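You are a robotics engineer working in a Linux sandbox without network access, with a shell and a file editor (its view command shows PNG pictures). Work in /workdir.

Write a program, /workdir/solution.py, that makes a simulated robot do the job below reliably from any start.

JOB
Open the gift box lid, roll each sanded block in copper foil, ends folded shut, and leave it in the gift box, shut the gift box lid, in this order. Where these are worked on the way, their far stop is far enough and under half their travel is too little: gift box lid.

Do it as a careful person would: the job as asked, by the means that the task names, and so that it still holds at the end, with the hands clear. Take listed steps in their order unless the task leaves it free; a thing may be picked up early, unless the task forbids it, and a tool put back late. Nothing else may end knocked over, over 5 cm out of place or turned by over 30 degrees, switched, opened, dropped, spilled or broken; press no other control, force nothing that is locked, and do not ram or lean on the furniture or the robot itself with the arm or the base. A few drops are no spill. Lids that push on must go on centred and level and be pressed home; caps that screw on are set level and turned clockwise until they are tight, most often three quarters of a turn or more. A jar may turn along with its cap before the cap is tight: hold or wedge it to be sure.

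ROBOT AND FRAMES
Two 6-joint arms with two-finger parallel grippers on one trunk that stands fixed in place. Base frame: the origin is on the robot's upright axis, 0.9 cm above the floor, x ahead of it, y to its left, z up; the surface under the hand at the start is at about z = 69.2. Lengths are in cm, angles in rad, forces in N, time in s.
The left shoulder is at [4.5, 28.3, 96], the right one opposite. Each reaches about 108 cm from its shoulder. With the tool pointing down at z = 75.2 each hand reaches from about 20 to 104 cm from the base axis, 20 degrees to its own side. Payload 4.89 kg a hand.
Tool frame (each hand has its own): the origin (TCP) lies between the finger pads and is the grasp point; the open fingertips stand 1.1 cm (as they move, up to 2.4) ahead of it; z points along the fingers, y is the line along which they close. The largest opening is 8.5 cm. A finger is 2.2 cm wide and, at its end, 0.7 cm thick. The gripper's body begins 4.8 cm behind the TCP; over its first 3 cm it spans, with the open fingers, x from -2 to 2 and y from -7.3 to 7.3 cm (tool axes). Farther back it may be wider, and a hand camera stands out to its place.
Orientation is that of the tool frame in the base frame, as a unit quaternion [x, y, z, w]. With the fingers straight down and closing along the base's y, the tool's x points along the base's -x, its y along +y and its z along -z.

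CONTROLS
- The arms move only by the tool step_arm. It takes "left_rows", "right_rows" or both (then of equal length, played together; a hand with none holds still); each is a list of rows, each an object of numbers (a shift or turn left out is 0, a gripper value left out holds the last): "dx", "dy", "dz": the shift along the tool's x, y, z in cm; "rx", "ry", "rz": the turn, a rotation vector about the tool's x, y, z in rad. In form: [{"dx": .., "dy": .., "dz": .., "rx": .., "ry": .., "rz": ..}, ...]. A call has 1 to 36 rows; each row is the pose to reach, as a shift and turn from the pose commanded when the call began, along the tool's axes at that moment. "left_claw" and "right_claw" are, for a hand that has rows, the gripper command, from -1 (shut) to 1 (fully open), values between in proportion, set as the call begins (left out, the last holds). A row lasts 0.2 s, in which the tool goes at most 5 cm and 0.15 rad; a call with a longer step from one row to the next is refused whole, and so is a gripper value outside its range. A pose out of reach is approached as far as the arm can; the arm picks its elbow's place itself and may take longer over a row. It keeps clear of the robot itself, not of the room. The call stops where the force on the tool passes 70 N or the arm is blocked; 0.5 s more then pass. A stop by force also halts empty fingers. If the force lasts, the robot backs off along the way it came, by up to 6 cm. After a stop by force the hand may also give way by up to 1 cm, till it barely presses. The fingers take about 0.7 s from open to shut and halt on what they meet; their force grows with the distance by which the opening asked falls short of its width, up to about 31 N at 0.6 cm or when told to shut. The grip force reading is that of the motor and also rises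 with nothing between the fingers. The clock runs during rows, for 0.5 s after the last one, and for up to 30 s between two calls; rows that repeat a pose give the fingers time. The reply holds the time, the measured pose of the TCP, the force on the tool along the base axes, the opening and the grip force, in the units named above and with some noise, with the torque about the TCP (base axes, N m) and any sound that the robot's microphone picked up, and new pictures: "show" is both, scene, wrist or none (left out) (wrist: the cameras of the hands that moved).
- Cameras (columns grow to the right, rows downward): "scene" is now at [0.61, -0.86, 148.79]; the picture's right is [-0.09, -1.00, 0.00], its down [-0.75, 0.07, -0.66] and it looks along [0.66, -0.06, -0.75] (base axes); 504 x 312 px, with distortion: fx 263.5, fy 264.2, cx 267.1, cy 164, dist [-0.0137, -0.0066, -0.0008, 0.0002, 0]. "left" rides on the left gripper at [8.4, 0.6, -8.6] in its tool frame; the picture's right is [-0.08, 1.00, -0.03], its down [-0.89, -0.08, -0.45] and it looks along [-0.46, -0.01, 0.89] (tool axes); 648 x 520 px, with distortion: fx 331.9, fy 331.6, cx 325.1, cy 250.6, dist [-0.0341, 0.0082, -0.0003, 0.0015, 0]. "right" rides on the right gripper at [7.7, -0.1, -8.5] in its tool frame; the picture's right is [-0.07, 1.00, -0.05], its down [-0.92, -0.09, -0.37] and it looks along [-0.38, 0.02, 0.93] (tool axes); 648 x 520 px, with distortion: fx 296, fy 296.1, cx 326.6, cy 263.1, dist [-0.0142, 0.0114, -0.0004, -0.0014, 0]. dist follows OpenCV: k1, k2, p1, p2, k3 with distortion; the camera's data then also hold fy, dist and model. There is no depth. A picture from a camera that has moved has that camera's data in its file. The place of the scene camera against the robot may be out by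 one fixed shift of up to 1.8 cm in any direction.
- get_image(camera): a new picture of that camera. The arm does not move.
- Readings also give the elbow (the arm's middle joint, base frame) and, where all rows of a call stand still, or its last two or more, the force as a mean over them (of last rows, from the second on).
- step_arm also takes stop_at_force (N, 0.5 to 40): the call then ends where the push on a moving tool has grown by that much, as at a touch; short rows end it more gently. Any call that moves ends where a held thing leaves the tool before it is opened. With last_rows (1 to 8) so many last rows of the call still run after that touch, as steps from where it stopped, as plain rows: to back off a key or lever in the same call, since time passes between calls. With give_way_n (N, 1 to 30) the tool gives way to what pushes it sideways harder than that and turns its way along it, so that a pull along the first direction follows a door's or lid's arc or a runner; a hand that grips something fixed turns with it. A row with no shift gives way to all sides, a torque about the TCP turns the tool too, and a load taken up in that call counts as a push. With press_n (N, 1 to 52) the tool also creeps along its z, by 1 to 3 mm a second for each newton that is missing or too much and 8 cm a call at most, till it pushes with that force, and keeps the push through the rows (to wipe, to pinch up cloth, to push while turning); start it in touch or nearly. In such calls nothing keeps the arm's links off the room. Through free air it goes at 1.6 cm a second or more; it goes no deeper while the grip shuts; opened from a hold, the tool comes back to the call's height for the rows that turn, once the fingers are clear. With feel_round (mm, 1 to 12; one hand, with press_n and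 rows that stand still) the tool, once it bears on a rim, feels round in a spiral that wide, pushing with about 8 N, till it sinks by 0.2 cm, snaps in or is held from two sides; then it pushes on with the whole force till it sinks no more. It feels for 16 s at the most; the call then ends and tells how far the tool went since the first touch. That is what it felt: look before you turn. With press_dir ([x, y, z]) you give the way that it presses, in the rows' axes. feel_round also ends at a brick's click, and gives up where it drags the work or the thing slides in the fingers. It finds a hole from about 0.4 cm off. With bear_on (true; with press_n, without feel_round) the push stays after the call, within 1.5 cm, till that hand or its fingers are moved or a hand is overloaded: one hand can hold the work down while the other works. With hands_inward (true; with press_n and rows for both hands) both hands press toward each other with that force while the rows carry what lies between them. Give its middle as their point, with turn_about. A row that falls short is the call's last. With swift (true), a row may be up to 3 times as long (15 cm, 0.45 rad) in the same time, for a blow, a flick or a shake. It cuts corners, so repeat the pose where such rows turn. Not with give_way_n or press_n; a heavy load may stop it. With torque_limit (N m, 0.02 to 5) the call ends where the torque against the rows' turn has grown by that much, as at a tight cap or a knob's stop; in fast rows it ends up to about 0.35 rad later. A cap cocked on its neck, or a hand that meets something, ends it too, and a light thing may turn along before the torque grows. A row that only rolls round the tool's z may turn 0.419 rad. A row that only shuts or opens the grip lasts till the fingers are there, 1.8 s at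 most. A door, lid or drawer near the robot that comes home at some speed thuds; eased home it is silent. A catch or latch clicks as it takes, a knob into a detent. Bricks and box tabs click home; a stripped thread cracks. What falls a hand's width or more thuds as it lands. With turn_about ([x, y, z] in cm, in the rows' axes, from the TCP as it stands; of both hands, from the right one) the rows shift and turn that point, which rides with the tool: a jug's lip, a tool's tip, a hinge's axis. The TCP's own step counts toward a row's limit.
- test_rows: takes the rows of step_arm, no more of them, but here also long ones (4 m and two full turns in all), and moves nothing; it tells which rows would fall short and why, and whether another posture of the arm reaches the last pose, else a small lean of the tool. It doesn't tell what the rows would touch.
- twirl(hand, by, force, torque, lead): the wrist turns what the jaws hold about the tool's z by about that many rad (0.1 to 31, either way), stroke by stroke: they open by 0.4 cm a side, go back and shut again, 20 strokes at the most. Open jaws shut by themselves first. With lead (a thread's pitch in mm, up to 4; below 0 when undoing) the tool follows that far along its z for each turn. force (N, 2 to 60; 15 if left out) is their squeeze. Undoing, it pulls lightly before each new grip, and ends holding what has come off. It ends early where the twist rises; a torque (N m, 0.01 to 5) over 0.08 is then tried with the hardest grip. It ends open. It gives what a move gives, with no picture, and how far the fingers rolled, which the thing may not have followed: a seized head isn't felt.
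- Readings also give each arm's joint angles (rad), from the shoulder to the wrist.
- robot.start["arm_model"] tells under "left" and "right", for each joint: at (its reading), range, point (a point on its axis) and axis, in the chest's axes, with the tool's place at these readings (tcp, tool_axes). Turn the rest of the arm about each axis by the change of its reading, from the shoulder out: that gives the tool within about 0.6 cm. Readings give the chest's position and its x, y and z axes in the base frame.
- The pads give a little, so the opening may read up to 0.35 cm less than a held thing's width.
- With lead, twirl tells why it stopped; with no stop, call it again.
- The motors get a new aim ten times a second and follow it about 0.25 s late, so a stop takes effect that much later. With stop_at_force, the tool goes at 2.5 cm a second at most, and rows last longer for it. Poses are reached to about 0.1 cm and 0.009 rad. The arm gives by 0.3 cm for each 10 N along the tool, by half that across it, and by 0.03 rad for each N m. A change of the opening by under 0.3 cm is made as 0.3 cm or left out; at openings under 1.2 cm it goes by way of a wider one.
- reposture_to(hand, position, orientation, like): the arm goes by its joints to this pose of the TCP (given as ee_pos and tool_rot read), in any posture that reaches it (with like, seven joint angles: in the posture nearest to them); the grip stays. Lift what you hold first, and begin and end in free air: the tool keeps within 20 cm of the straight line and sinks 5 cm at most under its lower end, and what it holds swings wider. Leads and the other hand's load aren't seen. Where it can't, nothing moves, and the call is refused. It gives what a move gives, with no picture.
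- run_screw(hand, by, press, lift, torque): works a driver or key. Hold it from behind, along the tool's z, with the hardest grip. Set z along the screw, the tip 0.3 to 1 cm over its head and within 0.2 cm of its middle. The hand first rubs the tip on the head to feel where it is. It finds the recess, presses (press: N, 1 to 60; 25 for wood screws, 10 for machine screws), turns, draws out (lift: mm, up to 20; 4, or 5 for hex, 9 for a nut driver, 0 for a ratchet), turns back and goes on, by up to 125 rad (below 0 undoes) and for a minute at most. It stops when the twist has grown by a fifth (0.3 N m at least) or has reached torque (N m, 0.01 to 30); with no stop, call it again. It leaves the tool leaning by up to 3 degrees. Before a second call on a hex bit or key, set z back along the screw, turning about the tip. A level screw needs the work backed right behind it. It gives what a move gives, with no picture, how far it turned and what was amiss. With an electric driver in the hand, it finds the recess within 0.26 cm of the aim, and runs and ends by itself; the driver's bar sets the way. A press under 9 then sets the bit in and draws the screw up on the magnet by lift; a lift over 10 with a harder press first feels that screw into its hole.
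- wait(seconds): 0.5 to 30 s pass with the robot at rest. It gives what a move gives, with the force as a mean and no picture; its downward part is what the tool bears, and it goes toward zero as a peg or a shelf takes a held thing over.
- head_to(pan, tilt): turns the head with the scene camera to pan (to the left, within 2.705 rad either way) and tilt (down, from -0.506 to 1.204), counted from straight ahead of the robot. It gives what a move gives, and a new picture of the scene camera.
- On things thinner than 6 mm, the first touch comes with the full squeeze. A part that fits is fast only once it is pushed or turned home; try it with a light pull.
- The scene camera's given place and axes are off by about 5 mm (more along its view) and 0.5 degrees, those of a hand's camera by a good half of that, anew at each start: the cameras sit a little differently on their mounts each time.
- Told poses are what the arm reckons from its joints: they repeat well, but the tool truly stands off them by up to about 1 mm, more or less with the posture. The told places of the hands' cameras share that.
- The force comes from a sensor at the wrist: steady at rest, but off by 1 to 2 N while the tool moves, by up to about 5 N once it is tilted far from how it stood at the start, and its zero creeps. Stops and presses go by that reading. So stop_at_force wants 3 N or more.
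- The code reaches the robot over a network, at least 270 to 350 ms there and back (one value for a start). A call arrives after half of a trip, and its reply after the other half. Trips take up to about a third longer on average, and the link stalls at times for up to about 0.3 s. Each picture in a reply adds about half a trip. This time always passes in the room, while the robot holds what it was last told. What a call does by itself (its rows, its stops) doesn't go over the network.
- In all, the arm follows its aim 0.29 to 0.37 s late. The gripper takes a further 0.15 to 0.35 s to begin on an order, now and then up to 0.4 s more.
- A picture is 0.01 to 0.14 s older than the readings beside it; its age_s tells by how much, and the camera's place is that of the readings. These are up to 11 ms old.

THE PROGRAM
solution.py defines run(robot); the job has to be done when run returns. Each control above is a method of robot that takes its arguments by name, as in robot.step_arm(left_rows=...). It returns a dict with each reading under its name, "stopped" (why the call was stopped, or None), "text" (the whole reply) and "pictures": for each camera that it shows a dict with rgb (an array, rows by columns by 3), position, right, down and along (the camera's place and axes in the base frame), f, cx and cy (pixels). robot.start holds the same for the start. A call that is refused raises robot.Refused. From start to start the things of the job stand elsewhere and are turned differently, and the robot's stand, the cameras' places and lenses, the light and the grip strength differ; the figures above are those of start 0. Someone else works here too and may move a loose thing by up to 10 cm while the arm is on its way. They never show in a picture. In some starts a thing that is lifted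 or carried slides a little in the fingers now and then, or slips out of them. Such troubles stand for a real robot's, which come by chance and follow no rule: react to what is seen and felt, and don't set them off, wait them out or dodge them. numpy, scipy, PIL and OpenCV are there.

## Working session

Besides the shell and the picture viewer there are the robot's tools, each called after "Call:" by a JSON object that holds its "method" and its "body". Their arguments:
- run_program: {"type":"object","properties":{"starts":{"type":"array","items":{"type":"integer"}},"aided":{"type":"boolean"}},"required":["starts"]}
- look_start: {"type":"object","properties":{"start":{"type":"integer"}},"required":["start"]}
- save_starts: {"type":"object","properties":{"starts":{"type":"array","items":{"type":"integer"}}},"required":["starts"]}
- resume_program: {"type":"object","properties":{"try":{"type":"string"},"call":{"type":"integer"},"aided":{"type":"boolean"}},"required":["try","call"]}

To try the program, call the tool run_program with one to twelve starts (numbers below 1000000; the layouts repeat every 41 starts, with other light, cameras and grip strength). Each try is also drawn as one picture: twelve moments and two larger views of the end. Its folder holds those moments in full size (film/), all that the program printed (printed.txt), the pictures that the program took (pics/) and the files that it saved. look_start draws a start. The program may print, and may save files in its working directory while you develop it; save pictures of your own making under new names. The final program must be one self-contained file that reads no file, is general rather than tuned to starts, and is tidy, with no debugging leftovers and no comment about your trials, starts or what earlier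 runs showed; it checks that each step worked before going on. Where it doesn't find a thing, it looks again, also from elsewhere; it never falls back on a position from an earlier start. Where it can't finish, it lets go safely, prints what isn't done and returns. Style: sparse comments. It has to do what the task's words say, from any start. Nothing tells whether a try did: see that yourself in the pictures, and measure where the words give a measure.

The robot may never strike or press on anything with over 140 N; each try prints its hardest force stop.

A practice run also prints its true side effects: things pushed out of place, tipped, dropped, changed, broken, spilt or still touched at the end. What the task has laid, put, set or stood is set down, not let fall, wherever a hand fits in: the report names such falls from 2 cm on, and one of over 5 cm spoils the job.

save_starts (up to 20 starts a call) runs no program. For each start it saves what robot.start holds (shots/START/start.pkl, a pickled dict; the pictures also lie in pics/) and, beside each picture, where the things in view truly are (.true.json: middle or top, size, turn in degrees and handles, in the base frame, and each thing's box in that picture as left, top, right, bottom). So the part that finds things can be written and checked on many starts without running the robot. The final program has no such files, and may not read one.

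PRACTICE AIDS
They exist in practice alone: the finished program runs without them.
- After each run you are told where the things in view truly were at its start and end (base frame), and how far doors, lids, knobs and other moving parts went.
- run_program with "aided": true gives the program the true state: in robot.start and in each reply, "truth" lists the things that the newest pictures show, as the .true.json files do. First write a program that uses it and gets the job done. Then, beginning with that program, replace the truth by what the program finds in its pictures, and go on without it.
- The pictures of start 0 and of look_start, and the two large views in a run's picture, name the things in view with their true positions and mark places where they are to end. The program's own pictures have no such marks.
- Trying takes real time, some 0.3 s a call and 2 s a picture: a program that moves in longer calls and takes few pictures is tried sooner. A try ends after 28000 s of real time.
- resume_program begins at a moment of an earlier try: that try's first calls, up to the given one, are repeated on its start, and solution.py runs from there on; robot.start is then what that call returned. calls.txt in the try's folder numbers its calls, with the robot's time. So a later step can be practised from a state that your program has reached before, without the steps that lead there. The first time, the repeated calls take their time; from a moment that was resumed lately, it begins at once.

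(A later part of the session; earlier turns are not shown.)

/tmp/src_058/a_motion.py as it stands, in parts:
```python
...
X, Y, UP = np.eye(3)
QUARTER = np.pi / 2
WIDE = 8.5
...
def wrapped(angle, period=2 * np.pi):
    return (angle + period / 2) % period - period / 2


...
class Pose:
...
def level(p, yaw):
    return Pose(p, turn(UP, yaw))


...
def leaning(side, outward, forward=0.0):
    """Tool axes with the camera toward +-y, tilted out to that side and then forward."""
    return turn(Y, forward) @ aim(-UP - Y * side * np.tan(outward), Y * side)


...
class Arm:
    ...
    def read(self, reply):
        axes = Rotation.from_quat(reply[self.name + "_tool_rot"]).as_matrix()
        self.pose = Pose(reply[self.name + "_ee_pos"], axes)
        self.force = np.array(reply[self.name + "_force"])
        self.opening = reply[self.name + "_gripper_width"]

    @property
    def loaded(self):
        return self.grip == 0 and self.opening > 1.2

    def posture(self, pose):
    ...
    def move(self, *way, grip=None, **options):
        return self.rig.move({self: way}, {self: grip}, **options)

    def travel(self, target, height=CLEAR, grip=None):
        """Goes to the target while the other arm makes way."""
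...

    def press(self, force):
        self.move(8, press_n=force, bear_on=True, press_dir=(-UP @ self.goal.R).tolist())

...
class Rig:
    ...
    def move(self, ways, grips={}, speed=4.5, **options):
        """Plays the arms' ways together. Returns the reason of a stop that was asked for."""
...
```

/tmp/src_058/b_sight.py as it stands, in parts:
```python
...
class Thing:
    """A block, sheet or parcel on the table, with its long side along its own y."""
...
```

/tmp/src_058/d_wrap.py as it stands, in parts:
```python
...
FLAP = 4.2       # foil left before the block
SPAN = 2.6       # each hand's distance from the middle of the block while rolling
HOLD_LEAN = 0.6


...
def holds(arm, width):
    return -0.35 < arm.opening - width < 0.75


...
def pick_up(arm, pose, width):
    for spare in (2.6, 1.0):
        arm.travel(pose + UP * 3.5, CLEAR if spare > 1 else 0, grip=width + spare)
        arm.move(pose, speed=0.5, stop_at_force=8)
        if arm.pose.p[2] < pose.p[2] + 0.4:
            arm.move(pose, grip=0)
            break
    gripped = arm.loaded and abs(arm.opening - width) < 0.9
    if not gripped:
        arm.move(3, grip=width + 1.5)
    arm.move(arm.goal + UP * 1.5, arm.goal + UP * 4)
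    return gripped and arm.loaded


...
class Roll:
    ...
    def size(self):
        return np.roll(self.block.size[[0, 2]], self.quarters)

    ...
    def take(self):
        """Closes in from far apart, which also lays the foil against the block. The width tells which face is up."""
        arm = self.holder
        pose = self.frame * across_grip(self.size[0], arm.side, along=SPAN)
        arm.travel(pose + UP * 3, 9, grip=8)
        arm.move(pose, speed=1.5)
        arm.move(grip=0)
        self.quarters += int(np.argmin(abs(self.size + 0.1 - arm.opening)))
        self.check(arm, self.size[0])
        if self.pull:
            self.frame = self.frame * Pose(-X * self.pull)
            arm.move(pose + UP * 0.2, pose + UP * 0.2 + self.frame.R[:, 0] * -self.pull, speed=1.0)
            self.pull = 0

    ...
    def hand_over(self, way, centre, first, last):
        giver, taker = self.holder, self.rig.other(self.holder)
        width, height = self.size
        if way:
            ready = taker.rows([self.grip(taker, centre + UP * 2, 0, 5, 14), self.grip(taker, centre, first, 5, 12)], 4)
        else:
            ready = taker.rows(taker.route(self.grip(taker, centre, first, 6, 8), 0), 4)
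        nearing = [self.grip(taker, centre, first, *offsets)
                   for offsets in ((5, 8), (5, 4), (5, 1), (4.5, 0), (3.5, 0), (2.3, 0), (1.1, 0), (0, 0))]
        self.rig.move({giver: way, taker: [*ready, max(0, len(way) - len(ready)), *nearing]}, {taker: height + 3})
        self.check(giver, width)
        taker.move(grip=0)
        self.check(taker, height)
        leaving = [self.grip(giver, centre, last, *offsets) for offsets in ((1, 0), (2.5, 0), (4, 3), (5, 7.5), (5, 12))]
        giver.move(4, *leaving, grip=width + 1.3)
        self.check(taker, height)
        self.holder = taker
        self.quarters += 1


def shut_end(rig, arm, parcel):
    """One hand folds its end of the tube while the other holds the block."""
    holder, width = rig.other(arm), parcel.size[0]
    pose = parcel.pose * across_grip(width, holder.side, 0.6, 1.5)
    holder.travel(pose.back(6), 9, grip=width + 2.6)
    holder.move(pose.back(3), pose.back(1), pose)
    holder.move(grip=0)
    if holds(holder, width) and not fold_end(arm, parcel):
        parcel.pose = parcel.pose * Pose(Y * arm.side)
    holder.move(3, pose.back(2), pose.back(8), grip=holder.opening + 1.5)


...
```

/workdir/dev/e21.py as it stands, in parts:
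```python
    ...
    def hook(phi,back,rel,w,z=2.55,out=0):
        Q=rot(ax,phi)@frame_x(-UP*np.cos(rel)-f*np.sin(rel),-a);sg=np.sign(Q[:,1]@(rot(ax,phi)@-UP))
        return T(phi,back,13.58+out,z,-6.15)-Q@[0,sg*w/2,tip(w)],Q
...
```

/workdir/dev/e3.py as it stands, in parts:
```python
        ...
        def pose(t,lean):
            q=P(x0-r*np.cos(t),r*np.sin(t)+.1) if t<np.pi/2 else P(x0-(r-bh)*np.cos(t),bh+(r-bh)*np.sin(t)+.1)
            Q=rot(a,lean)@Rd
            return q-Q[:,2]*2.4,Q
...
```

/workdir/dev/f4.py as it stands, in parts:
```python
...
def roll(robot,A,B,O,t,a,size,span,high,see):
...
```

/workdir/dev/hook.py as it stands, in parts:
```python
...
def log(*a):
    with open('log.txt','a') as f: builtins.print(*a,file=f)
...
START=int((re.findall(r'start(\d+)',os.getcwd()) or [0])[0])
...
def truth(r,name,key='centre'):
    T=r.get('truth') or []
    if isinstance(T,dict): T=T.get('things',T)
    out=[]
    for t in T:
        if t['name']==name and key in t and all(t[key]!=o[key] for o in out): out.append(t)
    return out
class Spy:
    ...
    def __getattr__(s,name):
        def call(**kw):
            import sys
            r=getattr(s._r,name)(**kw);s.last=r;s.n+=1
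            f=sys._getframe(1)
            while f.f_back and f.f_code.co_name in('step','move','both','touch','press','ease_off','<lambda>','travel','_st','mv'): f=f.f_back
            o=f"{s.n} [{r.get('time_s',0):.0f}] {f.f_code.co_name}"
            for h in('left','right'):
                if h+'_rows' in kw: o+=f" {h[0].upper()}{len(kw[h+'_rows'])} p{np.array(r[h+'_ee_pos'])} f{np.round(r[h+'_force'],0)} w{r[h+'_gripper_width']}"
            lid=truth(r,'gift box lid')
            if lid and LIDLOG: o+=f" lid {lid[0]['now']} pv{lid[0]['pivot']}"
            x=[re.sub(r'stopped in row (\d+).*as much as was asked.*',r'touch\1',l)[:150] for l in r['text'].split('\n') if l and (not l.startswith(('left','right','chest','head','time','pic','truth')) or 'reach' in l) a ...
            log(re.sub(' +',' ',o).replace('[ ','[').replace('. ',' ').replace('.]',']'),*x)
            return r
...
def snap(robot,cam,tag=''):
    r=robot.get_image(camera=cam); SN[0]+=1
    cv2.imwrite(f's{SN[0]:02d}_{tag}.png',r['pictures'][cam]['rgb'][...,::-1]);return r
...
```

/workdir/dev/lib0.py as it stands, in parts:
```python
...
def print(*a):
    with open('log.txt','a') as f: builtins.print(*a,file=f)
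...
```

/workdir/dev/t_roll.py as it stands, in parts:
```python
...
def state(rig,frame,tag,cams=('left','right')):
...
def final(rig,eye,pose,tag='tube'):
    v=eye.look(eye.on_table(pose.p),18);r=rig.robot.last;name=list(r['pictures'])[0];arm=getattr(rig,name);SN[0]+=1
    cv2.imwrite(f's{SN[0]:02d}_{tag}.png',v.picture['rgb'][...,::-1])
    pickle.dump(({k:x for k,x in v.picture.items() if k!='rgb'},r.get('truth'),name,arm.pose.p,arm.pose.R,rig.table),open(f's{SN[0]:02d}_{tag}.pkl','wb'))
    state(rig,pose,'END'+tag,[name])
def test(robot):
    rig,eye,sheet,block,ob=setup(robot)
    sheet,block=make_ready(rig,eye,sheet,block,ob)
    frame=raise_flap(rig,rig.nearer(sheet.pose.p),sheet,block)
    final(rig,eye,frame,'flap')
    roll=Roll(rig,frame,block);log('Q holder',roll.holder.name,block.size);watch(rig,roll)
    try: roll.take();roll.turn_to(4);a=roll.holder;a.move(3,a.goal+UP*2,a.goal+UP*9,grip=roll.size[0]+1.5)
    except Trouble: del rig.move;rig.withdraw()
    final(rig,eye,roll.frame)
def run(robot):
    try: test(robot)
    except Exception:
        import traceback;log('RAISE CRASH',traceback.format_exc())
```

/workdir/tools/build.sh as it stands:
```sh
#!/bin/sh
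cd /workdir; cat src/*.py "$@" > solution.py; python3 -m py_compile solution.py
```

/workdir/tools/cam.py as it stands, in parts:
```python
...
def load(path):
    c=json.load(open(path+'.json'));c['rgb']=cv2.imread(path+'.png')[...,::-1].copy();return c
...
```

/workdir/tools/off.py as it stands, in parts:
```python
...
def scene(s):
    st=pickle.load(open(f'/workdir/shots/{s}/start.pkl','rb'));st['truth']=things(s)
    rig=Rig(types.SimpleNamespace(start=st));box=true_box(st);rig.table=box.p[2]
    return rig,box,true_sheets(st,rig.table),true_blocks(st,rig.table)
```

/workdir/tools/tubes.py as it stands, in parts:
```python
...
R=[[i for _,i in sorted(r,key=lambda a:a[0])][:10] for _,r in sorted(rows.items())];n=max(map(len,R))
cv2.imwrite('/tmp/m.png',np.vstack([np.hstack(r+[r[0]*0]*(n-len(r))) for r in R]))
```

```bash
cd /workdir && cat > tools/stages.py <<'E'
# stages.py NNN starts first last [scale]: rows = (start, camera), cols = stages
import sys,glob,cv2,numpy as np
n,starts,a,b=sys.argv[1],sys.argv[2].split(','),int(sys.argv[3]),int(sys.argv[4]);sc=float(sys.argv[5]) if len(sys.argv)>5 else .5
R=[]
for s in starts:
    for c in 'lr':
        fs=sorted(glob.glob(f'/workdir/runs/{n}_start{s}/s*_q*{c}.png'))[a:b];row=[]
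        for f in fs:
            im=cv2.imread(f)[100:520,60:600].astype(np.float32);im=(255*(im/np.percentile(im,97)).clip(0,1)**.7).astype(np.uint8)
            im=cv2.resize(im,None,fx=sc,fy=sc,interpolation=cv2.INTER_AREA);cv2.putText(im,s+' '+f.split('_q')[1][:-4],(2,12),0,.45,(255,0,0));row.append(im)
        R.append(row)
m=max(map(len,R));cv2.imwrite('/tmp/m.png',np.vstack([np.hstack(r+[R[0][0]*0]*(m-len(r))) for r in R]))
E
python3 tools/stages.py 059 20,24 1 7
```

```text
(no output)
```

View /tmp/m.png

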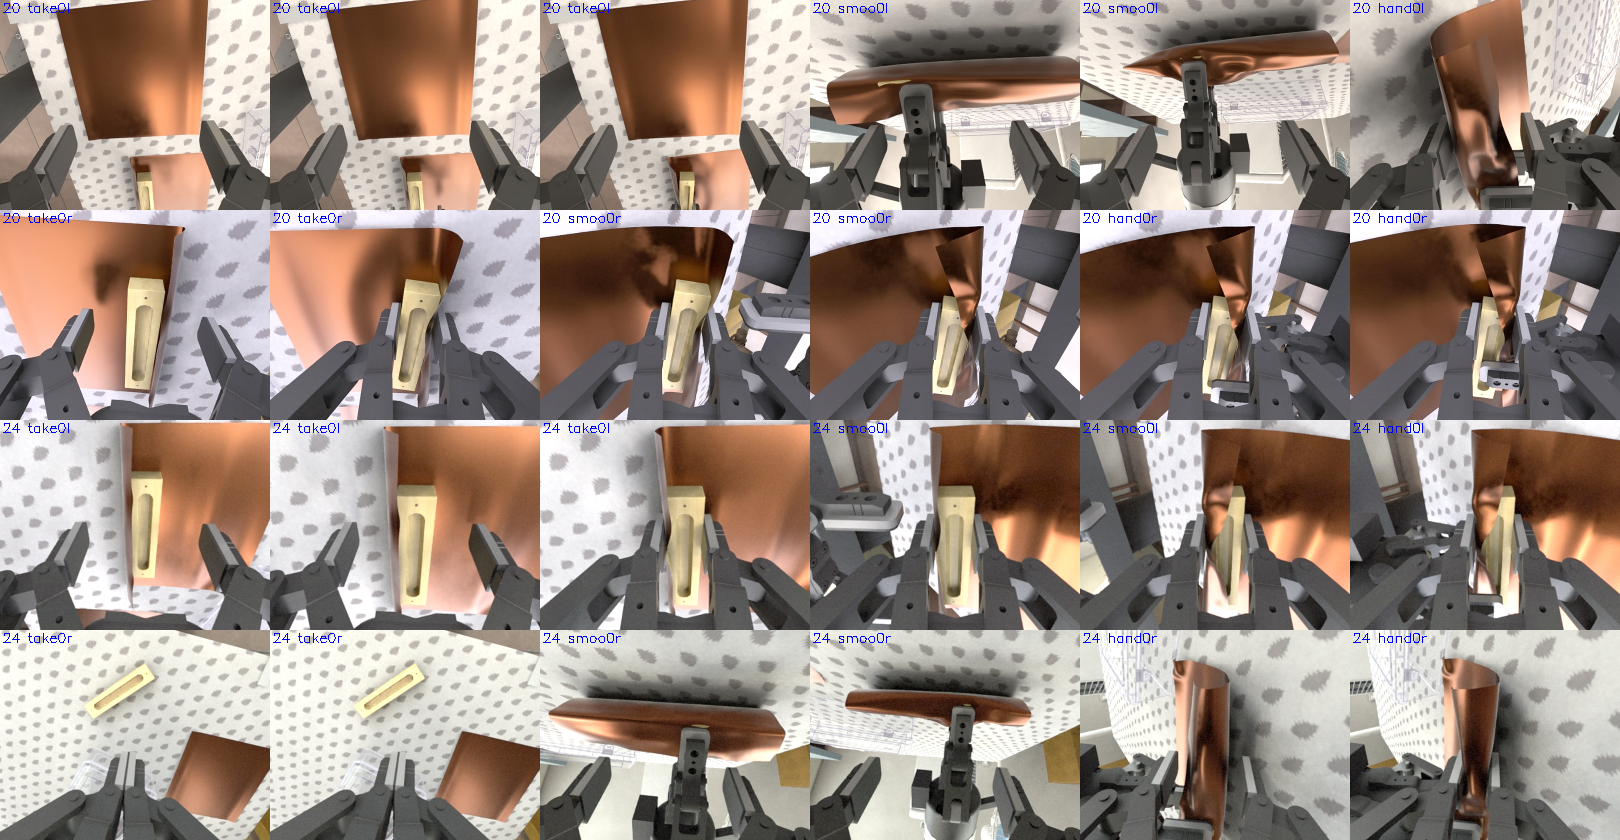

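```bash
cd /workdir && for d in runs/058_*; do echo ${d##*start} $(grep -E " take [LR]1 " $d/log.txt | cut -d' ' -f4- | cut -c1-50); done; grep -E "^Q|RAISE" runs/059_start16/log.txt | head -9 | tail -7| cut -c1-170; python3 - <<'E'
import cv2,numpy as np,glob
R=[]
for s in (16,20):
    fs=sorted(glob.glob(f'runs/059_start{s}/s*_qtake0r.png'))[1:3]+sorted(glob.glob(f'runs/059_start{s}/s*_qsmoo0l.png'))[:1]
    ims=[cv2.imread(f)[150:520,130:520].astype(np.float32) for f in fs]
    R.append(np.hstack([cv2.resize((255*(i/np.percentile(i,97)).clip(0,1)**.7).astype(np.uint8),None,fx=1.3,fy=1.3) for i in ims]))
cv2.imwrite('/tmp/m.png',np.vstack(R))
E
```

```text
1025 L1 p[54.19 12.38 71.88] f[-12 2 3] w2.56 R1 p[50.48 -15.89 71.87] f[-11 1 3] w2.56 R1 p[50.87 -15.92 71.94] f[-0 0 -0] w2.95 stops so R1 p[50.86 -15.95 71.96] f[-1 0 0] w1.92 stops so
1031 R1 p[53.68 -5.63 73.85] f[-1 0 2] w2.64 L1 p[65.58 15.22 73.84] f[0 -1 1] w2.64
1033 R1 p[53.46 -3.84 73.1 ] f[0 1 1] w2.55 L1 p[52.5 18.44 73.02] f[0 0 0] w2.55 L1 p[52.56 18.4 72.94] f[0 -0 -1] w3.39 L1 p[52.57 18.41 73 ] f[-0 -0 -0] w2.64 stops so f
1036 R1 p[54.92 -6.33 72.6 ] f[0 0 1] w2.52 R1 p[66.83 -15.12 72.61] f[0 0 1] w2.52
1038 R1 p[58.51 -6.66 73.36] f[-1 1 1] w2.56 L1 p[68.45 10.83 73.4 ] f[-0 -1 -0] w2.56
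1042 L1 p[60.08 17.8 72.73] f[1 -0 1] w2.57 R1 p[57.53 -10.42 72.78] f[0 0 0] w2.57
1049 L1 p[50.52 16.19 72.01] f[-13 2 4] w2.48 R1 p[48.55 -9.8 72 ] f[-12 2 3] w2.48
1054 R1 p[65.49 -10.7 73.41] f[0 0 -0] w2.79 R1 p[64.49 -15.75 73.32] f[1 0 -0] w2.76
1060 R1 p[49.49 -8.93 73.37] f[-7 -0 3] w2.6 L1 p[49.58 17.65 73.39] f[-8 -2 2] w2.6 L1 p[49.74 17.72 73.44] f[0 0 0] w3.16 stops so fa
1063 L1 p[64 8.92 72.34] f[0 0 1] w2.6 R1 p[61.89 -18.87 72.28] f[0 0 -0] w2.6
15 L1 p[50.13 10.1 72.02] f[-12 2 4] w2.46 L1 p[50.63 10.1 71.99] f[-1 0 1] w2.54 stops so fa L1 p[50.53 10.12 72.03] f[-0 0 2] w0.16 stops so f
16 R1 p[49.42 -17.09 72.91] f[-6 0 1] w2.79 L1 p[49.28 17.02 72.79] f[-13 -1 -1] w2.49
Q take0 w8.47 8.04 b[0.1 0. 0.9] yaw0.00 t0 c[-0.9 9.6 2.2] [-0.7 -9.3 2.2] [11.9 -9.4 -0.7] [11.1 9.1 -0.5]
Q take0 w8.47 8.04 b[0.1 0. 0.9] yaw0.00 t0 c[-0.9 9.6 2.2] [-0.7 -9.3 2.2] [11.9 -9.4 -0.7] [11.1 9.1 -0.5]
Q take0 w8.47 2.49 b[-0.4 0.1 0.9] yaw-0.03 t1 c[0.3 9.5 2.2] [-1. -9.4 2.3] [12. -9.8 -0.6] [12. 8.8 -0.5]
Q smoo0 w8.47 2.75 b[1.4 0.6 2.9] yaw-0.05 t46 c[1.7 8.8 0.6] [0.3 -9.8 3.6] [10.5 -9.4 -2.7] [9.4 8.9 -2.5]
Q smoo0 w8.47 2.79 b[1.4 0.6 2.9] yaw-0.05 t46 c[1.8 8.7 0.1] [1.5 -8.8 0.2] [10.5 -9.4 -2.7] [9.4 8.9 -2.5]
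Q hand0 w4.81 2.79 b[1.4 0.6 2.9] yaw-0.05 t46 c[1.8 8.7 0.1] [1.5 -8.8 0.2] [10.5 -9.4 -2.7] [9.4 8.9 -2.5]
Q hand0 w1.67 2.68 b[1. 1.2 3. ] yaw-0.07 t43 c[1.3 7.7 1. ] [1.4 -9.4 -1.1] [10.9 -9.6 -2.7] [8.8 8.7 -2.5]
```

View /tmp/m.png

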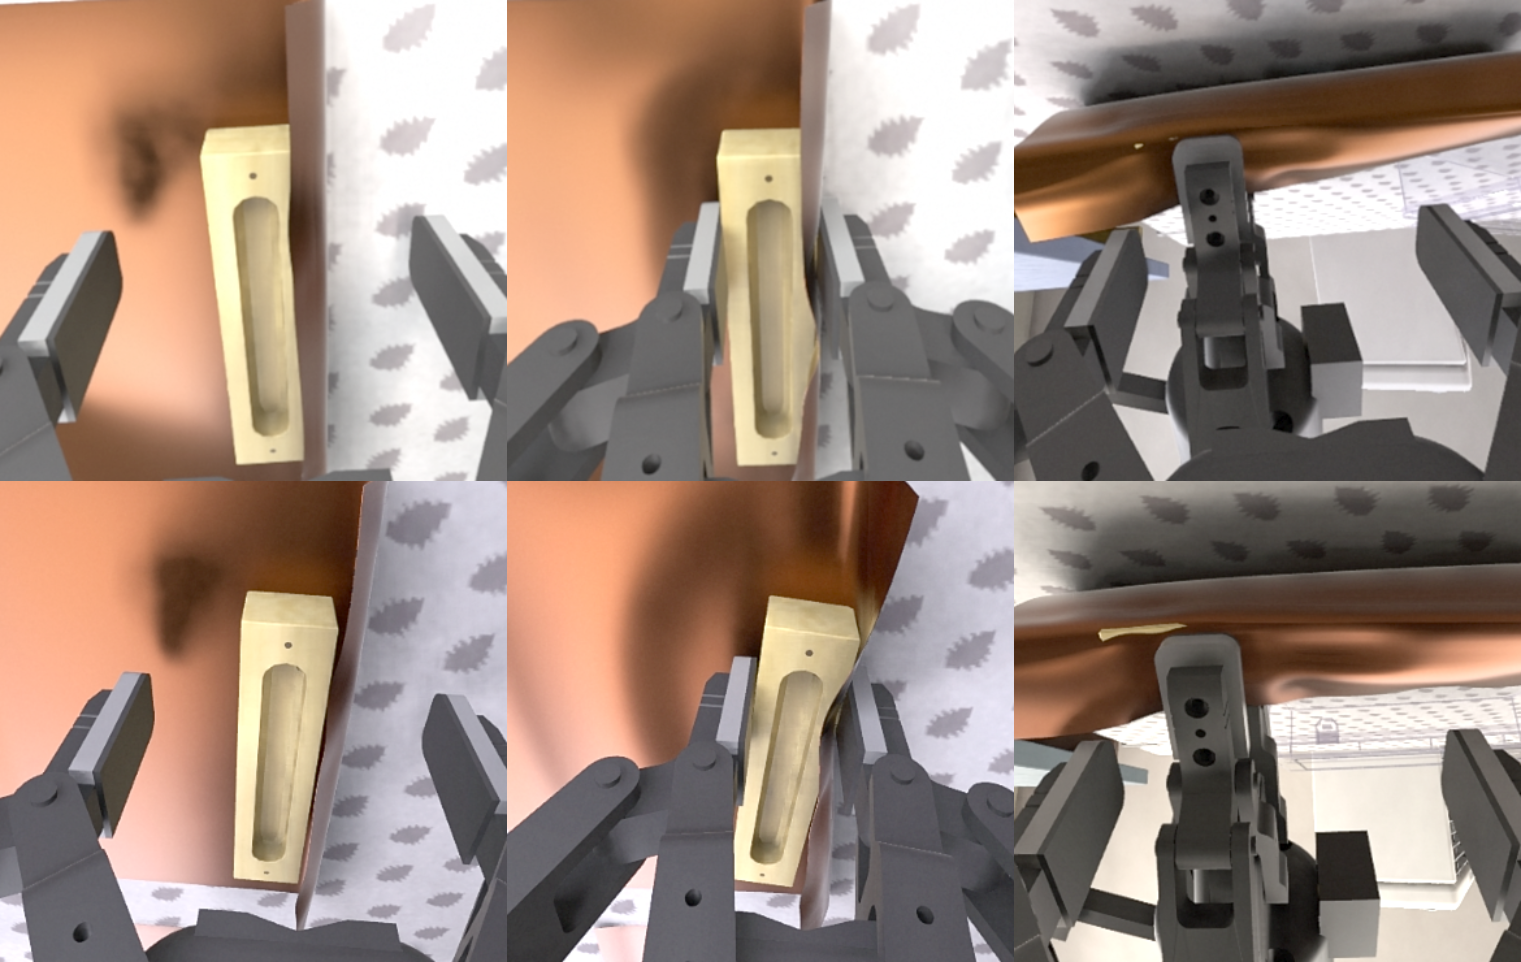

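```bash
cd /workdir && python3 - <<'E'
import glob,re,numpy as np
tip=lambda w:np.sqrt(5.75**2-(w/2-.55)**2)-3.3
for d in sorted(glob.glob('runs/05[89]_*')):
    L=open(d+'/log.txt').read().split('\n');slid='';fresh=0
    for i,l in enumerate(L):
        m=re.search(r'table ([\d.]+)',l)
        if m: tb=float(m[1])
        if ' slide_sheet ' in l:
            m=re.findall(r'([LR])\d+ p\[([-\d. ]+)\]',l)
            if not slid: p0=np.array(m[0][1].split(),float) if len(m)==1 else None
            elif p0 is None: p0=np.array(m[0][1].split(),float)
            slid=m[-1][0]+(str(np.round(np.array(m[-1][1].split(),float)-p0)[:2]) if p0 is not None else '')
        if 'raise_flap' in l: fresh=1
        m=re.search(r'\[(\d+)\] take ([LR])1 p\[([-\d. ]+)\] f\[([-\d. ]+)\] w([\d.]+)',l)
        if m and fresh:
            p=np.array(m[3].split(),float);w=float(m[5]);t0=[int(k[1]) for k in (re.search(r'^\d+ \[(\d+)\]',x) for x in L[:i]) if k][-1]
            print(d[5:],m[2],np.round(p[:2]),'tip %.2f'%(p[2]-tip(w)-tb),'f',m[4],'w',w,'dt',int(m[1])-t0,slid);slid='';fresh=0
E
```

```text
058_start1025 L [54. 12.] tip 0.10 f -12 2 3 w 2.56 dt 2 
058_start1025 R [ 50. -16.] tip 0.09 f -11 1 3 w 2.56 dt 2 
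058_start1031 R [54. -6.] tip 0.18 f -1 0 2 w 2.64 dt 6 R[0. 1.]
058_start1031 L [66. 15.] tip 0.17 f 0 -1 1 w 2.64 dt 6 L[-2. -2.]
058_start1033 R [53. -4.] tip 0.30 f 0 1 1 w 2.55 dt 5 
058_start1033 L [52. 18.] tip 0.22 f 0 0 0 w 2.55 dt 6 L[ 0. -6.]
058_start1036 R [55. -6.] tip 0.20 f 0 0 1 w 2.52 dt 6 R[ 1. -2.]
058_start1036 R [ 67. -15.] tip 0.21 f 0 0 1 w 2.52 dt 6 R[-5.  3.]
058_start1038 R [59. -7.] tip 0.17 f -1 1 1 w 2.56 dt 6 R[0. 1.]
058_start1038 L [68. 11.] tip 0.21 f -0 -1 -0 w 2.56 dt 6 L[-4. -6.]
058_start1042 L [60. 18.] tip 0.22 f 1 -0 1 w 2.57 dt 6 
058_start1042 R [ 58. -10.] tip 0.27 f 0 0 0 w 2.57 dt 6 
058_start1049 L [51. 16.] tip 0.17 f -13 2 4 w 2.48 dt 6 L[12. -2.]
058_start1049 R [ 49. -10.] tip 0.16 f -12 2 3 w 2.48 dt 6 R[14. -0.]
058_start1054 R [ 65. -11.] tip 0.23 f 0 0 -0 w 2.79 dt 6 
058_start1054 R [ 64. -16.] tip 0.14 f 1 0 -0 w 2.76 dt 5 R[ 4. 17.]
058_start1060 R [49. -9.] tip 0.19 f -7 -0 3 w 2.6 dt 6 R[16.  3.]
058_start1060 L [50. 18.] tip 0.21 f -8 -2 2 w 2.6 dt 6 L[20.  1.]
058_start1063 L [64.  9.] tip 0.23 f 0 0 1 w 2.6 dt 6 
058_start1063 R [ 62. -19.] tip 0.17 f 0 0 -0 w 2.6 dt 6 
058_start15 L [50. 10.] tip 0.18 f -12 2 4 w 2.46 dt 6 
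058_start16 R [ 49. -17.] tip 0.18 f -6 0 1 w 2.79 dt 3 R[15. -4.]
058_start16 L [49. 17.] tip 0.04 f -13 -1 -1 w 2.49 dt 2 L[18.  2.]
059_start1 L [53. 19.] tip 0.40 f 0 0 1 w 2.68 dt 138 
059_start10 L [50.  7.] tip -0.35 f 0 -0 2 w 2.81 dt 124 
059_start12 R [52. -7.] tip 0.33 f -0 0 1 w 2.8 dt 115 
059_start14 L [56.  8.] tip 0.04 f -0 -0 0 w 2.71 dt 117 
059_start16 R [ 49. -19.] tip 0.22 f -12 0 4 w 2.49 dt 161 R[15. -7.]
059_start18 R [ 60. -10.] tip 1.13 f 1 0 -0 w 2.72 dt 111 
059_start20 R [50. -5.] tip -0.09 f -4 -0 2 w 2.6 dt 144 R[2. 0.]
059_start24 L [47. 19.] tip -0.79 f 0 0 -1 w 2.52 dt 143 L[8. 1.]
059_start3 L [58.  8.] tip -0.27 f -0 -1 1 w 2.5 dt 109 
059_start5 L [65. 10.] tip 0.71 f 0 -0 1 w 2.81 dt 128 
059_start7 R [60. -9.] tip 0.14 f -0 -0 1 w 2.69 dt 197 
059_start9 R [56. -4.] tip 0.52 f 1 -0 0 w 2.83 dt 126 
```

```bash
cd /workdir && grep -nE " take " runs/059_start16/log.txt | cut -c1-100; sed -n 62,70p runs/059_start16/calls.txt | cut -c1-120; cat > dev/t_take.py <<'E'
def test(robot):
    robot=Spy(robot);rig=Rig(robot);arm=rig.right if rig.right.pose.p[2]<rig.left.pose.p[2] else rig.left
    r=robot.get_image(camera=arm.name);b=min(truth(r,'sanded block'),key=lambda t:np.linalg.norm(t['centre']-arm.pose.p))
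    log(b);rig.table=b['foot_top_z'][0]-.1
    frame=level([*b['centre'][:2],rig.table],wrapped(np.radians(b['yaw'])-QUARTER,np.pi))
    for w in (6,5,4.2,3.6,3.2,2.8,2.4,0):
        arm.move(4,grip=w);log(robot.last['text'].count('\n'),robot.last[arm.name+'_grip_force'],robot.last[arm.name+'_ft_torque']);state(rig,frame,'c',[arm.name])
    log(robot.last['text'])
    for k in range(3):
        arm.move(arm.goal+UP*.15,3);state(rig,frame,'u',[arm.name])
E
tools/build.sh dev/hook.py dev/t_roll.py dev/t_take.py
```

```text
65:63 [151] take L16 p[49.33 22.02 83.32] f[1 0 -0] w8.47 R16 p[49.55 -19.35 76.02] f[-1 0 1] w8.04
69:66 [154] take R3 p[49.67 -19.36 72.98] f[1 1 1] w8.04
73:69 [161] take R1 p[49.16 -19.42 72.97] f[-12 0 4] w2.49
62 146.9 s get_image
63 151.2 s step_arm
64 151.5 s get_image
65 152.0 s get_image
66 153.7 s step_arm
67 154.0 s get_image
68 154.5 s get_image
69 160.6 s step_arm
70 160.9 s get_image
```

Call:
{"method": "resume_program", "body": {"try": "runs/059_start16", "call": 68, "aided": true}}

```text
start 16: the program ran to its end; ended at 187 s after 23 calls; force stops 0; side effects: roll block is still touched; roll foil is still touched; picture: runs/060_start16/film.png
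truly, at the start (base frame, cm): gift box lid middle [61.3, 4.0, 75.7], turned to -0.0 degrees (shut 0.0, open 175.0); gift box top [61.4, 4.0, 70.6], turned -123.0 degrees; copper foil sheet middle [34.8, 13.2, 70.3], its own corners [[25.3, 21.6, 70.6], [27.5, 2.7, 70.6], [44.3, 4.7, 70.6], [42.1, 23.6, 70.6]], 100% lying open; copper foil sheet middle [37.5, -9.7, 70.3], its own corners [[28.0, -1.2, 70.6], [30.2, -20.1, 70.6], [47.0, -18.2, 70.6], [44.8, 0.7, 70.6]], 100% lying open; sanded block middle [48.7, 21.9, 71.1], turned 65.0 degrees; sanded block middle [56.8, -16.9, 71.1], turned -105.0 degrees; gift box middle [61.2, 4.1, 72.6], turned -123.0 degrees
truly, at the end (base frame, cm): gift box lid middle [61.3, 4.0, 75.7], turned to -0.0 degrees (shut 0.0, open 175.0); gift box top [61.4, 4.0, 70.6], turned -123.0 degrees; copper foil sheet middle [34.8, 13.2, 70.3], its own corners [[25.3, 21.6, 70.6], [27.5, 2.7, 70.6], [44.3, 4.7, 70.6], [42.1, 23.6, 70.6]], 100% lying open; copper foil sheet middle [53.2, -16.4, 71.0], its own corners [[47.9, -7.3, 73.7], [49.3, -26.1, 73.7], [61.9, -25.4, 70.6], [60.0, -6.9, 70.7]], 82% lying open; sanded block middle [48.7, 21.9, 71.1], turned 65.0 degrees; sanded block middle [49.0, -16.8, 71.5], turned 94.0 degrees; gift box middle [61.2, 4.1, 72.6], turned -123.0 degrees
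truly, parts that move: gift box lid turns from 0 (shut) to 175 (open) degrees: -0 at the start, -0 to -0 on the way, -0 at the end
```

```bash
cd /workdir; grep -v get_image runs/060_start16/log.txt | grep -vE "^(left|right|chest|head)" | cut -c1-170
```

```text
1 [0] test
{'name': 'sanded block', 'centre': [49.5, -16.8, 71.2], 'size': [11.5, 2.5, 1.7], 'yaw': 96.0, 'tilt': 0, 'foot_top_z': [70.3, 72.0]}
2 [157] test R4 p[49.65 -19.37 72.99] f[0 1 1] w6.04
22 0.1 [-0.1, 0.07, -0.01]
3 [0] snap
Q c w8.47 6.04 b[0. 0. 1.] yaw0.00 t0 c[-0.9 9.6 2.2] [-0.8 -9.3 2.2] [11.9 -9.4 -0.7] [11.1 9.1 -0.5]
4 [160] test R4 p[49.65 -19.37 72.99] f[1 1 1] w5.04
22 0.0 [-0.13, 0.11, -0.01]
5 [0] snap
Q c w8.47 5.04 b[0. 0. 1.] yaw0.00 t0 c[-0.9 9.6 2.2] [-0.8 -9.3 2.2] [11.9 -9.4 -0.7] [11.1 9.1 -0.5]
6 [163] test R4 p[49.65 -19.37 72.99] f[0 1 1] w4.24
22 0.0 [-0.15, 0.08, -0.02]
7 [0] snap
Q c w8.47 4.24 b[0. 0. 1.] yaw0.00 t0 c[-0.9 9.6 2.2] [-0.8 -9.3 2.2] [11.9 -9.4 -0.7] [11.1 9.1 -0.5]
8 [165] test R4 p[49.65 -19.37 72.99] f[0 1 2] w3.65
22 0.0 [-0.14, 0.07, 0.0]
9 [0] snap
Q c w8.47 3.65 b[0. 0. 1.] yaw0.00 t0 c[-0.9 9.6 2.2] [-0.7 -9.3 2.2] [11.9 -9.4 -0.7] [11.1 9.1 -0.5]
10 [168] test R4 p[49.65 -19.37 72.99] f[0 1 1] w3.25
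22 0.1 [-0.14, 0.06, -0.01]
11 [0] snap
Q c w8.47 3.25 b[0. 0. 1.] yaw0.00 t0 c[-0.7 9.7 2.1] [-0.2 -9.2 2. ] [11.9 -9.4 -0.7] [11.1 9.1 -0.5]
12 [170] test R4 p[49.64 -19.37 72.99] f[0 1 1] w2.83
22 0.1 [-0.14, 0.08, -0.01]
13 [0] snap
Q c w8.47 2.83 b[0. 0. 1.] yaw0.00 t0 c[-0.2 9.7 2. ] [-0.1 -9.2 1.9] [11.9 -9.3 -0.7] [11.1 9.1 -0.5]
14 [173] test R4 p[49.65 -19.37 73 ] f[1 0 1] w2.56
22 4.1 [-0.05, 0.17, -0.01]
15 [0] snap
Q c w8.47 2.56 b[-0.1 0. 1. ] yaw-0.02 t1 c[-0.3 9.6 2.3] [-0.4 -9.2 2.3] [12.3 -9.4 -0.7] [11.4 9. -0.5]
16 [180] test R4 p[49.19 -19.41 72.98] f[-12 -1 3] w2.49
22 41.1 [-0.03, 0.2, -0.39]
17 [0] snap
Q c w8.47 2.49 b[-0.4 0. 1. ] yaw-0.03 t1 c[-0.1 9.6 2.3] [-1.3 -9.3 2.3] [11.8 -9.8 -0.6] [11.9 8.8 -0.5]
taken
18 [182] test R4 p[49.2 -19.46 72.99] f[-13 -0 1] w2.49
19 [0] snap
Q u w8.47 2.49 b[-0.4 -0.1 1. ] yaw-0.03 t1 c[-0.1 9.7 2.3] [-1.1 -9.2 2.3] [11.8 -9.8 -0.6] [11.9 8.8 -0.5]
20 [184] test R4 p[49.2 -19.44 73.13] f[-13 -1 -0] w2.49
21 [0] snap
Q u w8.47 2.49 b[-0.5 0.1 1.1] yaw-0.03 t2 c[-0.1 9.6 2.2] [-0.7 -9.3 2.2] [11.9 -9.9 -0.7] [12. 8.7 -0.6]
22 [187] test R4 p[49.18 -19.41 73.28] f[-12 -1 -0] w2.49
23 [0] snap
Q u w8.47 2.49 b[-0.5 0.1 1.3] yaw-0.03 t2 c[-0.1 9.6 2.2] [-0.7 -9.3 2.2] [11.9 -9.9 -0.9] [12. 8.7 -0.8]
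```

```bash
cd /workdir; python3 - <<'E'
import glob,json,numpy as np
S=set()
for f in glob.glob('/workdir/shots/*/pics/*scene.true.json'):
    T=json.load(open(f));T=T.get('things',T) if isinstance(T,dict) else T
    for t in T:
        if t['name']=='sanded block' and 'size' in t: S.add(tuple(t['size']))
print(sorted(S))
E
cat > dev/t_take.py <<'E'
def test(robot):
    robot=Spy(robot);rig=Rig(robot);arm=rig.right if rig.right.pose.p[2]<rig.left.pose.p[2] else rig.left
    r=robot.get_image(camera=arm.name);b=min(truth(r,'sanded block'),key=lambda t:np.linalg.norm(t['centre']-arm.pose.p))
    rig.table=b['foot_top_z'][0]-.1
    frame=level([*b['centre'][:2],rig.table],wrapped(np.radians(b['yaw'])-QUARTER,np.pi))
    for w in (2.4,2.3,2.2,2.1,2.0,1.9,1.7):
        arm.move(3,grip=3.2)
        arm.move(grip=w);log('G',w,robot.last[arm.name+'_grip_force']);arm.move(8);log('G',robot.last[arm.name+'_grip_force']);state(rig,frame,'c',[arm.name])
E
tools/build.sh dev/hook.py dev/t_roll.py dev/t_take.py
```

```text
[(11.1, 2.4, 1.7), (11.2, 2.4, 1.7), (11.2, 2.4, 1.8), (11.3, 2.4, 1.7), (11.3, 2.4, 1.8), (11.3, 2.5, 1.8), (11.5, 2.5, 1.7), (11.5, 2.5, 1.8), (11.6, 2.5, 1.7), (11.6, 2.5, 1.8), (11.7, 2.5, 1.8), (11.7, 2.5, 1.9), (11.9, 2.6, 1.7), (12.0, 2.6, 1.7), (12.0, 2.6, 1.8), (12.0, 2.6, 1.9), (12.1, 2.6, 1.8), (12.2, 2.6, 1.7), (12.2, 2.6, 1.8), (12.2, 2.6, 1.9), (12.4, 2.7, 1.8), (12.5, 2.7, 1.8), (12.7, 2.7, 1.7), (12.7, 2.8, 1.7), (12.8, 2.8, 1.8), (12.9, 2.8, 1.7), (12.9, 2.8, 1.9), (13.0, 2.8, 1.7)]
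```

Call:
{"method": "resume_program", "body": {"try": "runs/059_start16", "call": 68, "aided": true}}

```text
start 16: the program ran to its end; ended at 218 s after 29 calls; force stops 0; side effects: roll block is still touched; roll foil is still touched; picture: runs/061_start16/film.png
truly, at the start (base frame, cm): gift box lid middle [61.3, 4.0, 75.7], turned to -0.0 degrees (shut 0.0, open 175.0); gift box top [61.4, 4.0, 70.6], turned -123.0 degrees; copper foil sheet middle [34.8, 13.2, 70.3], its own corners [[25.3, 21.6, 70.6], [27.5, 2.7, 70.6], [44.3, 4.7, 70.6], [42.1, 23.6, 70.6]], 100% lying open; copper foil sheet middle [37.5, -9.7, 70.3], its own corners [[28.0, -1.2, 70.6], [30.2, -20.1, 70.6], [47.0, -18.2, 70.6], [44.8, 0.7, 70.6]], 100% lying open; sanded block middle [48.7, 21.9, 71.1], turned 65.0 degrees; sanded block middle [56.8, -16.9, 71.1], turned -105.0 degrees; gift box middle [61.2, 4.1, 72.6], turned -123.0 degrees
truly, at the end (base frame, cm): gift box lid middle [61.3, 4.0, 75.7], turned to -0.0 degrees (shut 0.0, open 175.0); gift box top [61.4, 4.0, 70.6], turned -123.0 degrees; copper foil sheet middle [34.8, 13.2, 70.3], its own corners [[25.3, 21.6, 70.6], [27.5, 2.7, 70.6], [44.3, 4.7, 70.6], [42.1, 23.6, 70.6]], 100% lying open; copper foil sheet middle [53.7, -16.3, 70.9], its own corners [[48.3, -7.3, 73.4], [49.7, -26.1, 73.6], [62.5, -25.1, 70.5], [60.0, -6.8, 70.7]], 82% lying open; sanded block middle [48.7, 21.9, 71.1], turned 65.0 degrees; sanded block middle [49.5, -16.7, 71.2], turned 94.0 degrees; gift box middle [61.2, 4.1, 72.6], turned -123.0 degrees
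truly, parts that move: gift box lid turns from 0 (shut) to 175 (open) degrees: -0 at the start, -0 to -0 on the way, -0 at the end
```

```bash
cd /workdir; grep -vE "snap|R3 " runs/061_start16/log.txt | cut -c1-130
```

```text
1 [0] test
3 [159] test R1 p[49.64 -19.37 72.99] f[1 1 2] w2.56
G 2.4 6.7
4 [161] test R8 p[49.63 -19.37 72.99] f[1 1 2] w2.56
G 7.3
Q c w8.47 2.56 b[-0.1 0. 1. ] yaw-0.02 t0 c[-0.3 9.6 2.3] [-0.4 -9.2 2.3] [12.3 -9.4 -0.7] [11.5 8.8 -0.5]
7 [165] test R1 p[49.63 -19.37 72.99] f[1 1 2] w2.56
G 2.3 7.8
8 [168] test R8 p[49.64 -19.37 72.99] f[0 1 2] w2.56
G 8.7
Q c w8.47 2.56 b[-0.1 0. 1. ] yaw-0.02 t0 c[-0.3 9.6 2.3] [-0.4 -9.2 2.3] [12.3 -9.4 -0.7] [11.5 8.8 -0.5]
11 [172] test R1 p[49.63 -19.37 72.99] f[1 1 2] w2.53
G 2.2 12.2
12 [174] test R8 p[49.64 -19.37 72.99] f[1 1 2] w2.53
G 11.2
Q c w8.47 2.53 b[-0.1 0. 1. ] yaw-0.02 t0 c[-0.3 9.6 2.3] [-0.5 -9.2 2.3] [12.3 -9.4 -0.7] [11.5 8.8 -0.5]
15 [182] test R1 p[49.64 -19.37 73 ] f[1 1 1] w2.53
G 2.1 15.7
16 [185] test R8 p[49.63 -19.37 73 ] f[0 1 1] w2.53
G 16.3
Q c w8.47 2.53 b[-0.1 0. 1. ] yaw-0.02 t0 c[-0.2 9.6 2.2] [-0.5 -9.2 2.4] [12.3 -9.4 -0.7] [11.5 8.8 -0.5]
19 [193] test R1 p[49.63 -19.37 73 ] f[0 1 1] w2.53
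G 2.0 20.3
20 [196] test R8 p[49.63 -19.37 73 ] f[1 1 1] w2.53
G 20.1
Q c w8.47 2.53 b[-0.1 0. 1. ] yaw-0.02 t0 c[-0.2 9.6 2.2] [-0.6 -9.2 2.4] [12.3 -9.4 -0.7] [11.5 8.8 -0.5]
23 [204] test R1 p[49.63 -19.37 73 ] f[0 1 2] w2.53
G 1.9 24.4
24 [207] test R8 p[49.63 -19.37 73 ] f[1 0 2] w2.53
G 24.0
Q c w8.47 2.53 b[0. 0. 1.] yaw-0.02 t0 c[-0.3 9.6 2.2] [-0.7 -9.2 2.4] [12.2 -9.4 -0.7] [11.4 8.9 -0.5]
27 [215] test R1 p[49.63 -19.37 73.01] f[0 1 1] w2.53
G 1.7 32.5
28 [218] test R8 p[49.64 -19.37 73.01] f[0 1 1] w2.53
G 33.0
Q c w8.47 2.53 b[0. 0.1 1. ] yaw-0.03 t0 c[-0.3 9.5 2.3] [-0.8 -9.4 2.4] [12.1 -9.7 -0.7] [11.5 8.7 -0.5]
```

```bash
cd /workdir && python3 - <<'E'
import re
def sub(f,a,b):
    s=open(f).read();assert s.count(a)==1,(f,a,s.count(a));open(f,'w').write(s.replace(a,b))
f='src/a_motion.py'
sub(f,'''        self.opening = reply[self.name + "_gripper_width"]

    @property
    def loaded(self):
        return self.grip == 0 and self.opening > 1.2
''','''        self.opening = reply[self.name + "_gripper_width"]
        self.squeeze = reply[self.name + "_grip_force"]
        self.loaded = self.squeeze > 2 and self.opening > 1.2
''')
sub(f,'''    def press(self, force):''','''    def clasp(self, width):
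        """Closes bit by bit till it holds lightly, since foil does not bear a hard grip."""
        for grip in np.arange(width - 0.3, 0.9, -0.32):
            self.move(grip=grip)
            if self.squeeze > 6:
                break

    def press(self, force):''')
f='src/d_wrap.py'
sub(f,'HOLD_LEAN = 0.6\n','')
sub(f,'''            arm.move(pose, grip=0)
''','''            arm.move(pose)
            arm.clasp(width - 0.2)
''')
sub(f,'''        arm.move(grip=0)
        self.quarters +=''','''        arm.clasp(self.size.max())
        self.quarters +=''')
sub(f,'taker.move(grip=0)','taker.clasp(height)')
sub(f,'holder.move(grip=0)','holder.clasp(width - 0.2)')
sub(f,'    return -0.35 < arm.opening','    return arm.loaded and -0.35 < arm.opening')
sub(f,'''    arm.move(grip=0)
    pinched''','''    arm.move(grip=PINCH)
    pinched''')
sub(f,'SPAN = 2.6 ','PINCH = 0.25\nSPAN = 2.6 ')
f='dev/t_roll.py'
sub(f,'''    final(rig,eye,roll.frame)
''','''    final(rig,eye,roll.frame)
    rig.__dict__.pop('move',None)
    parcel=Thing(roll.frame,(roll.size[0]+.2,block.size[1],roll.size[1]+.2))
    for arm in rig.arms: shut_end(rig,arm,parcel)
    final(rig,eye,roll.frame)
    for arm in rig.arms:
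        arm.travel(parcel.pose*Pose((0,arm.side*9,5),leaning(arm.side,.55)),9,grip=WIDE);snap(rig.robot,arm.name,'end')
''')
sub(f,'WATCH=3','WATCH=0;PINCH=.25*(START%2)')
sub('dev/hook.py',''' w{r[h+'_gripper_width']}"''',''' w{r[h+'_gripper_width']} g{r[h+'_grip_force']:.0f}"''')
E
tools/build.sh dev/hook.py dev/t_roll.py
```

```text
(no output)
```

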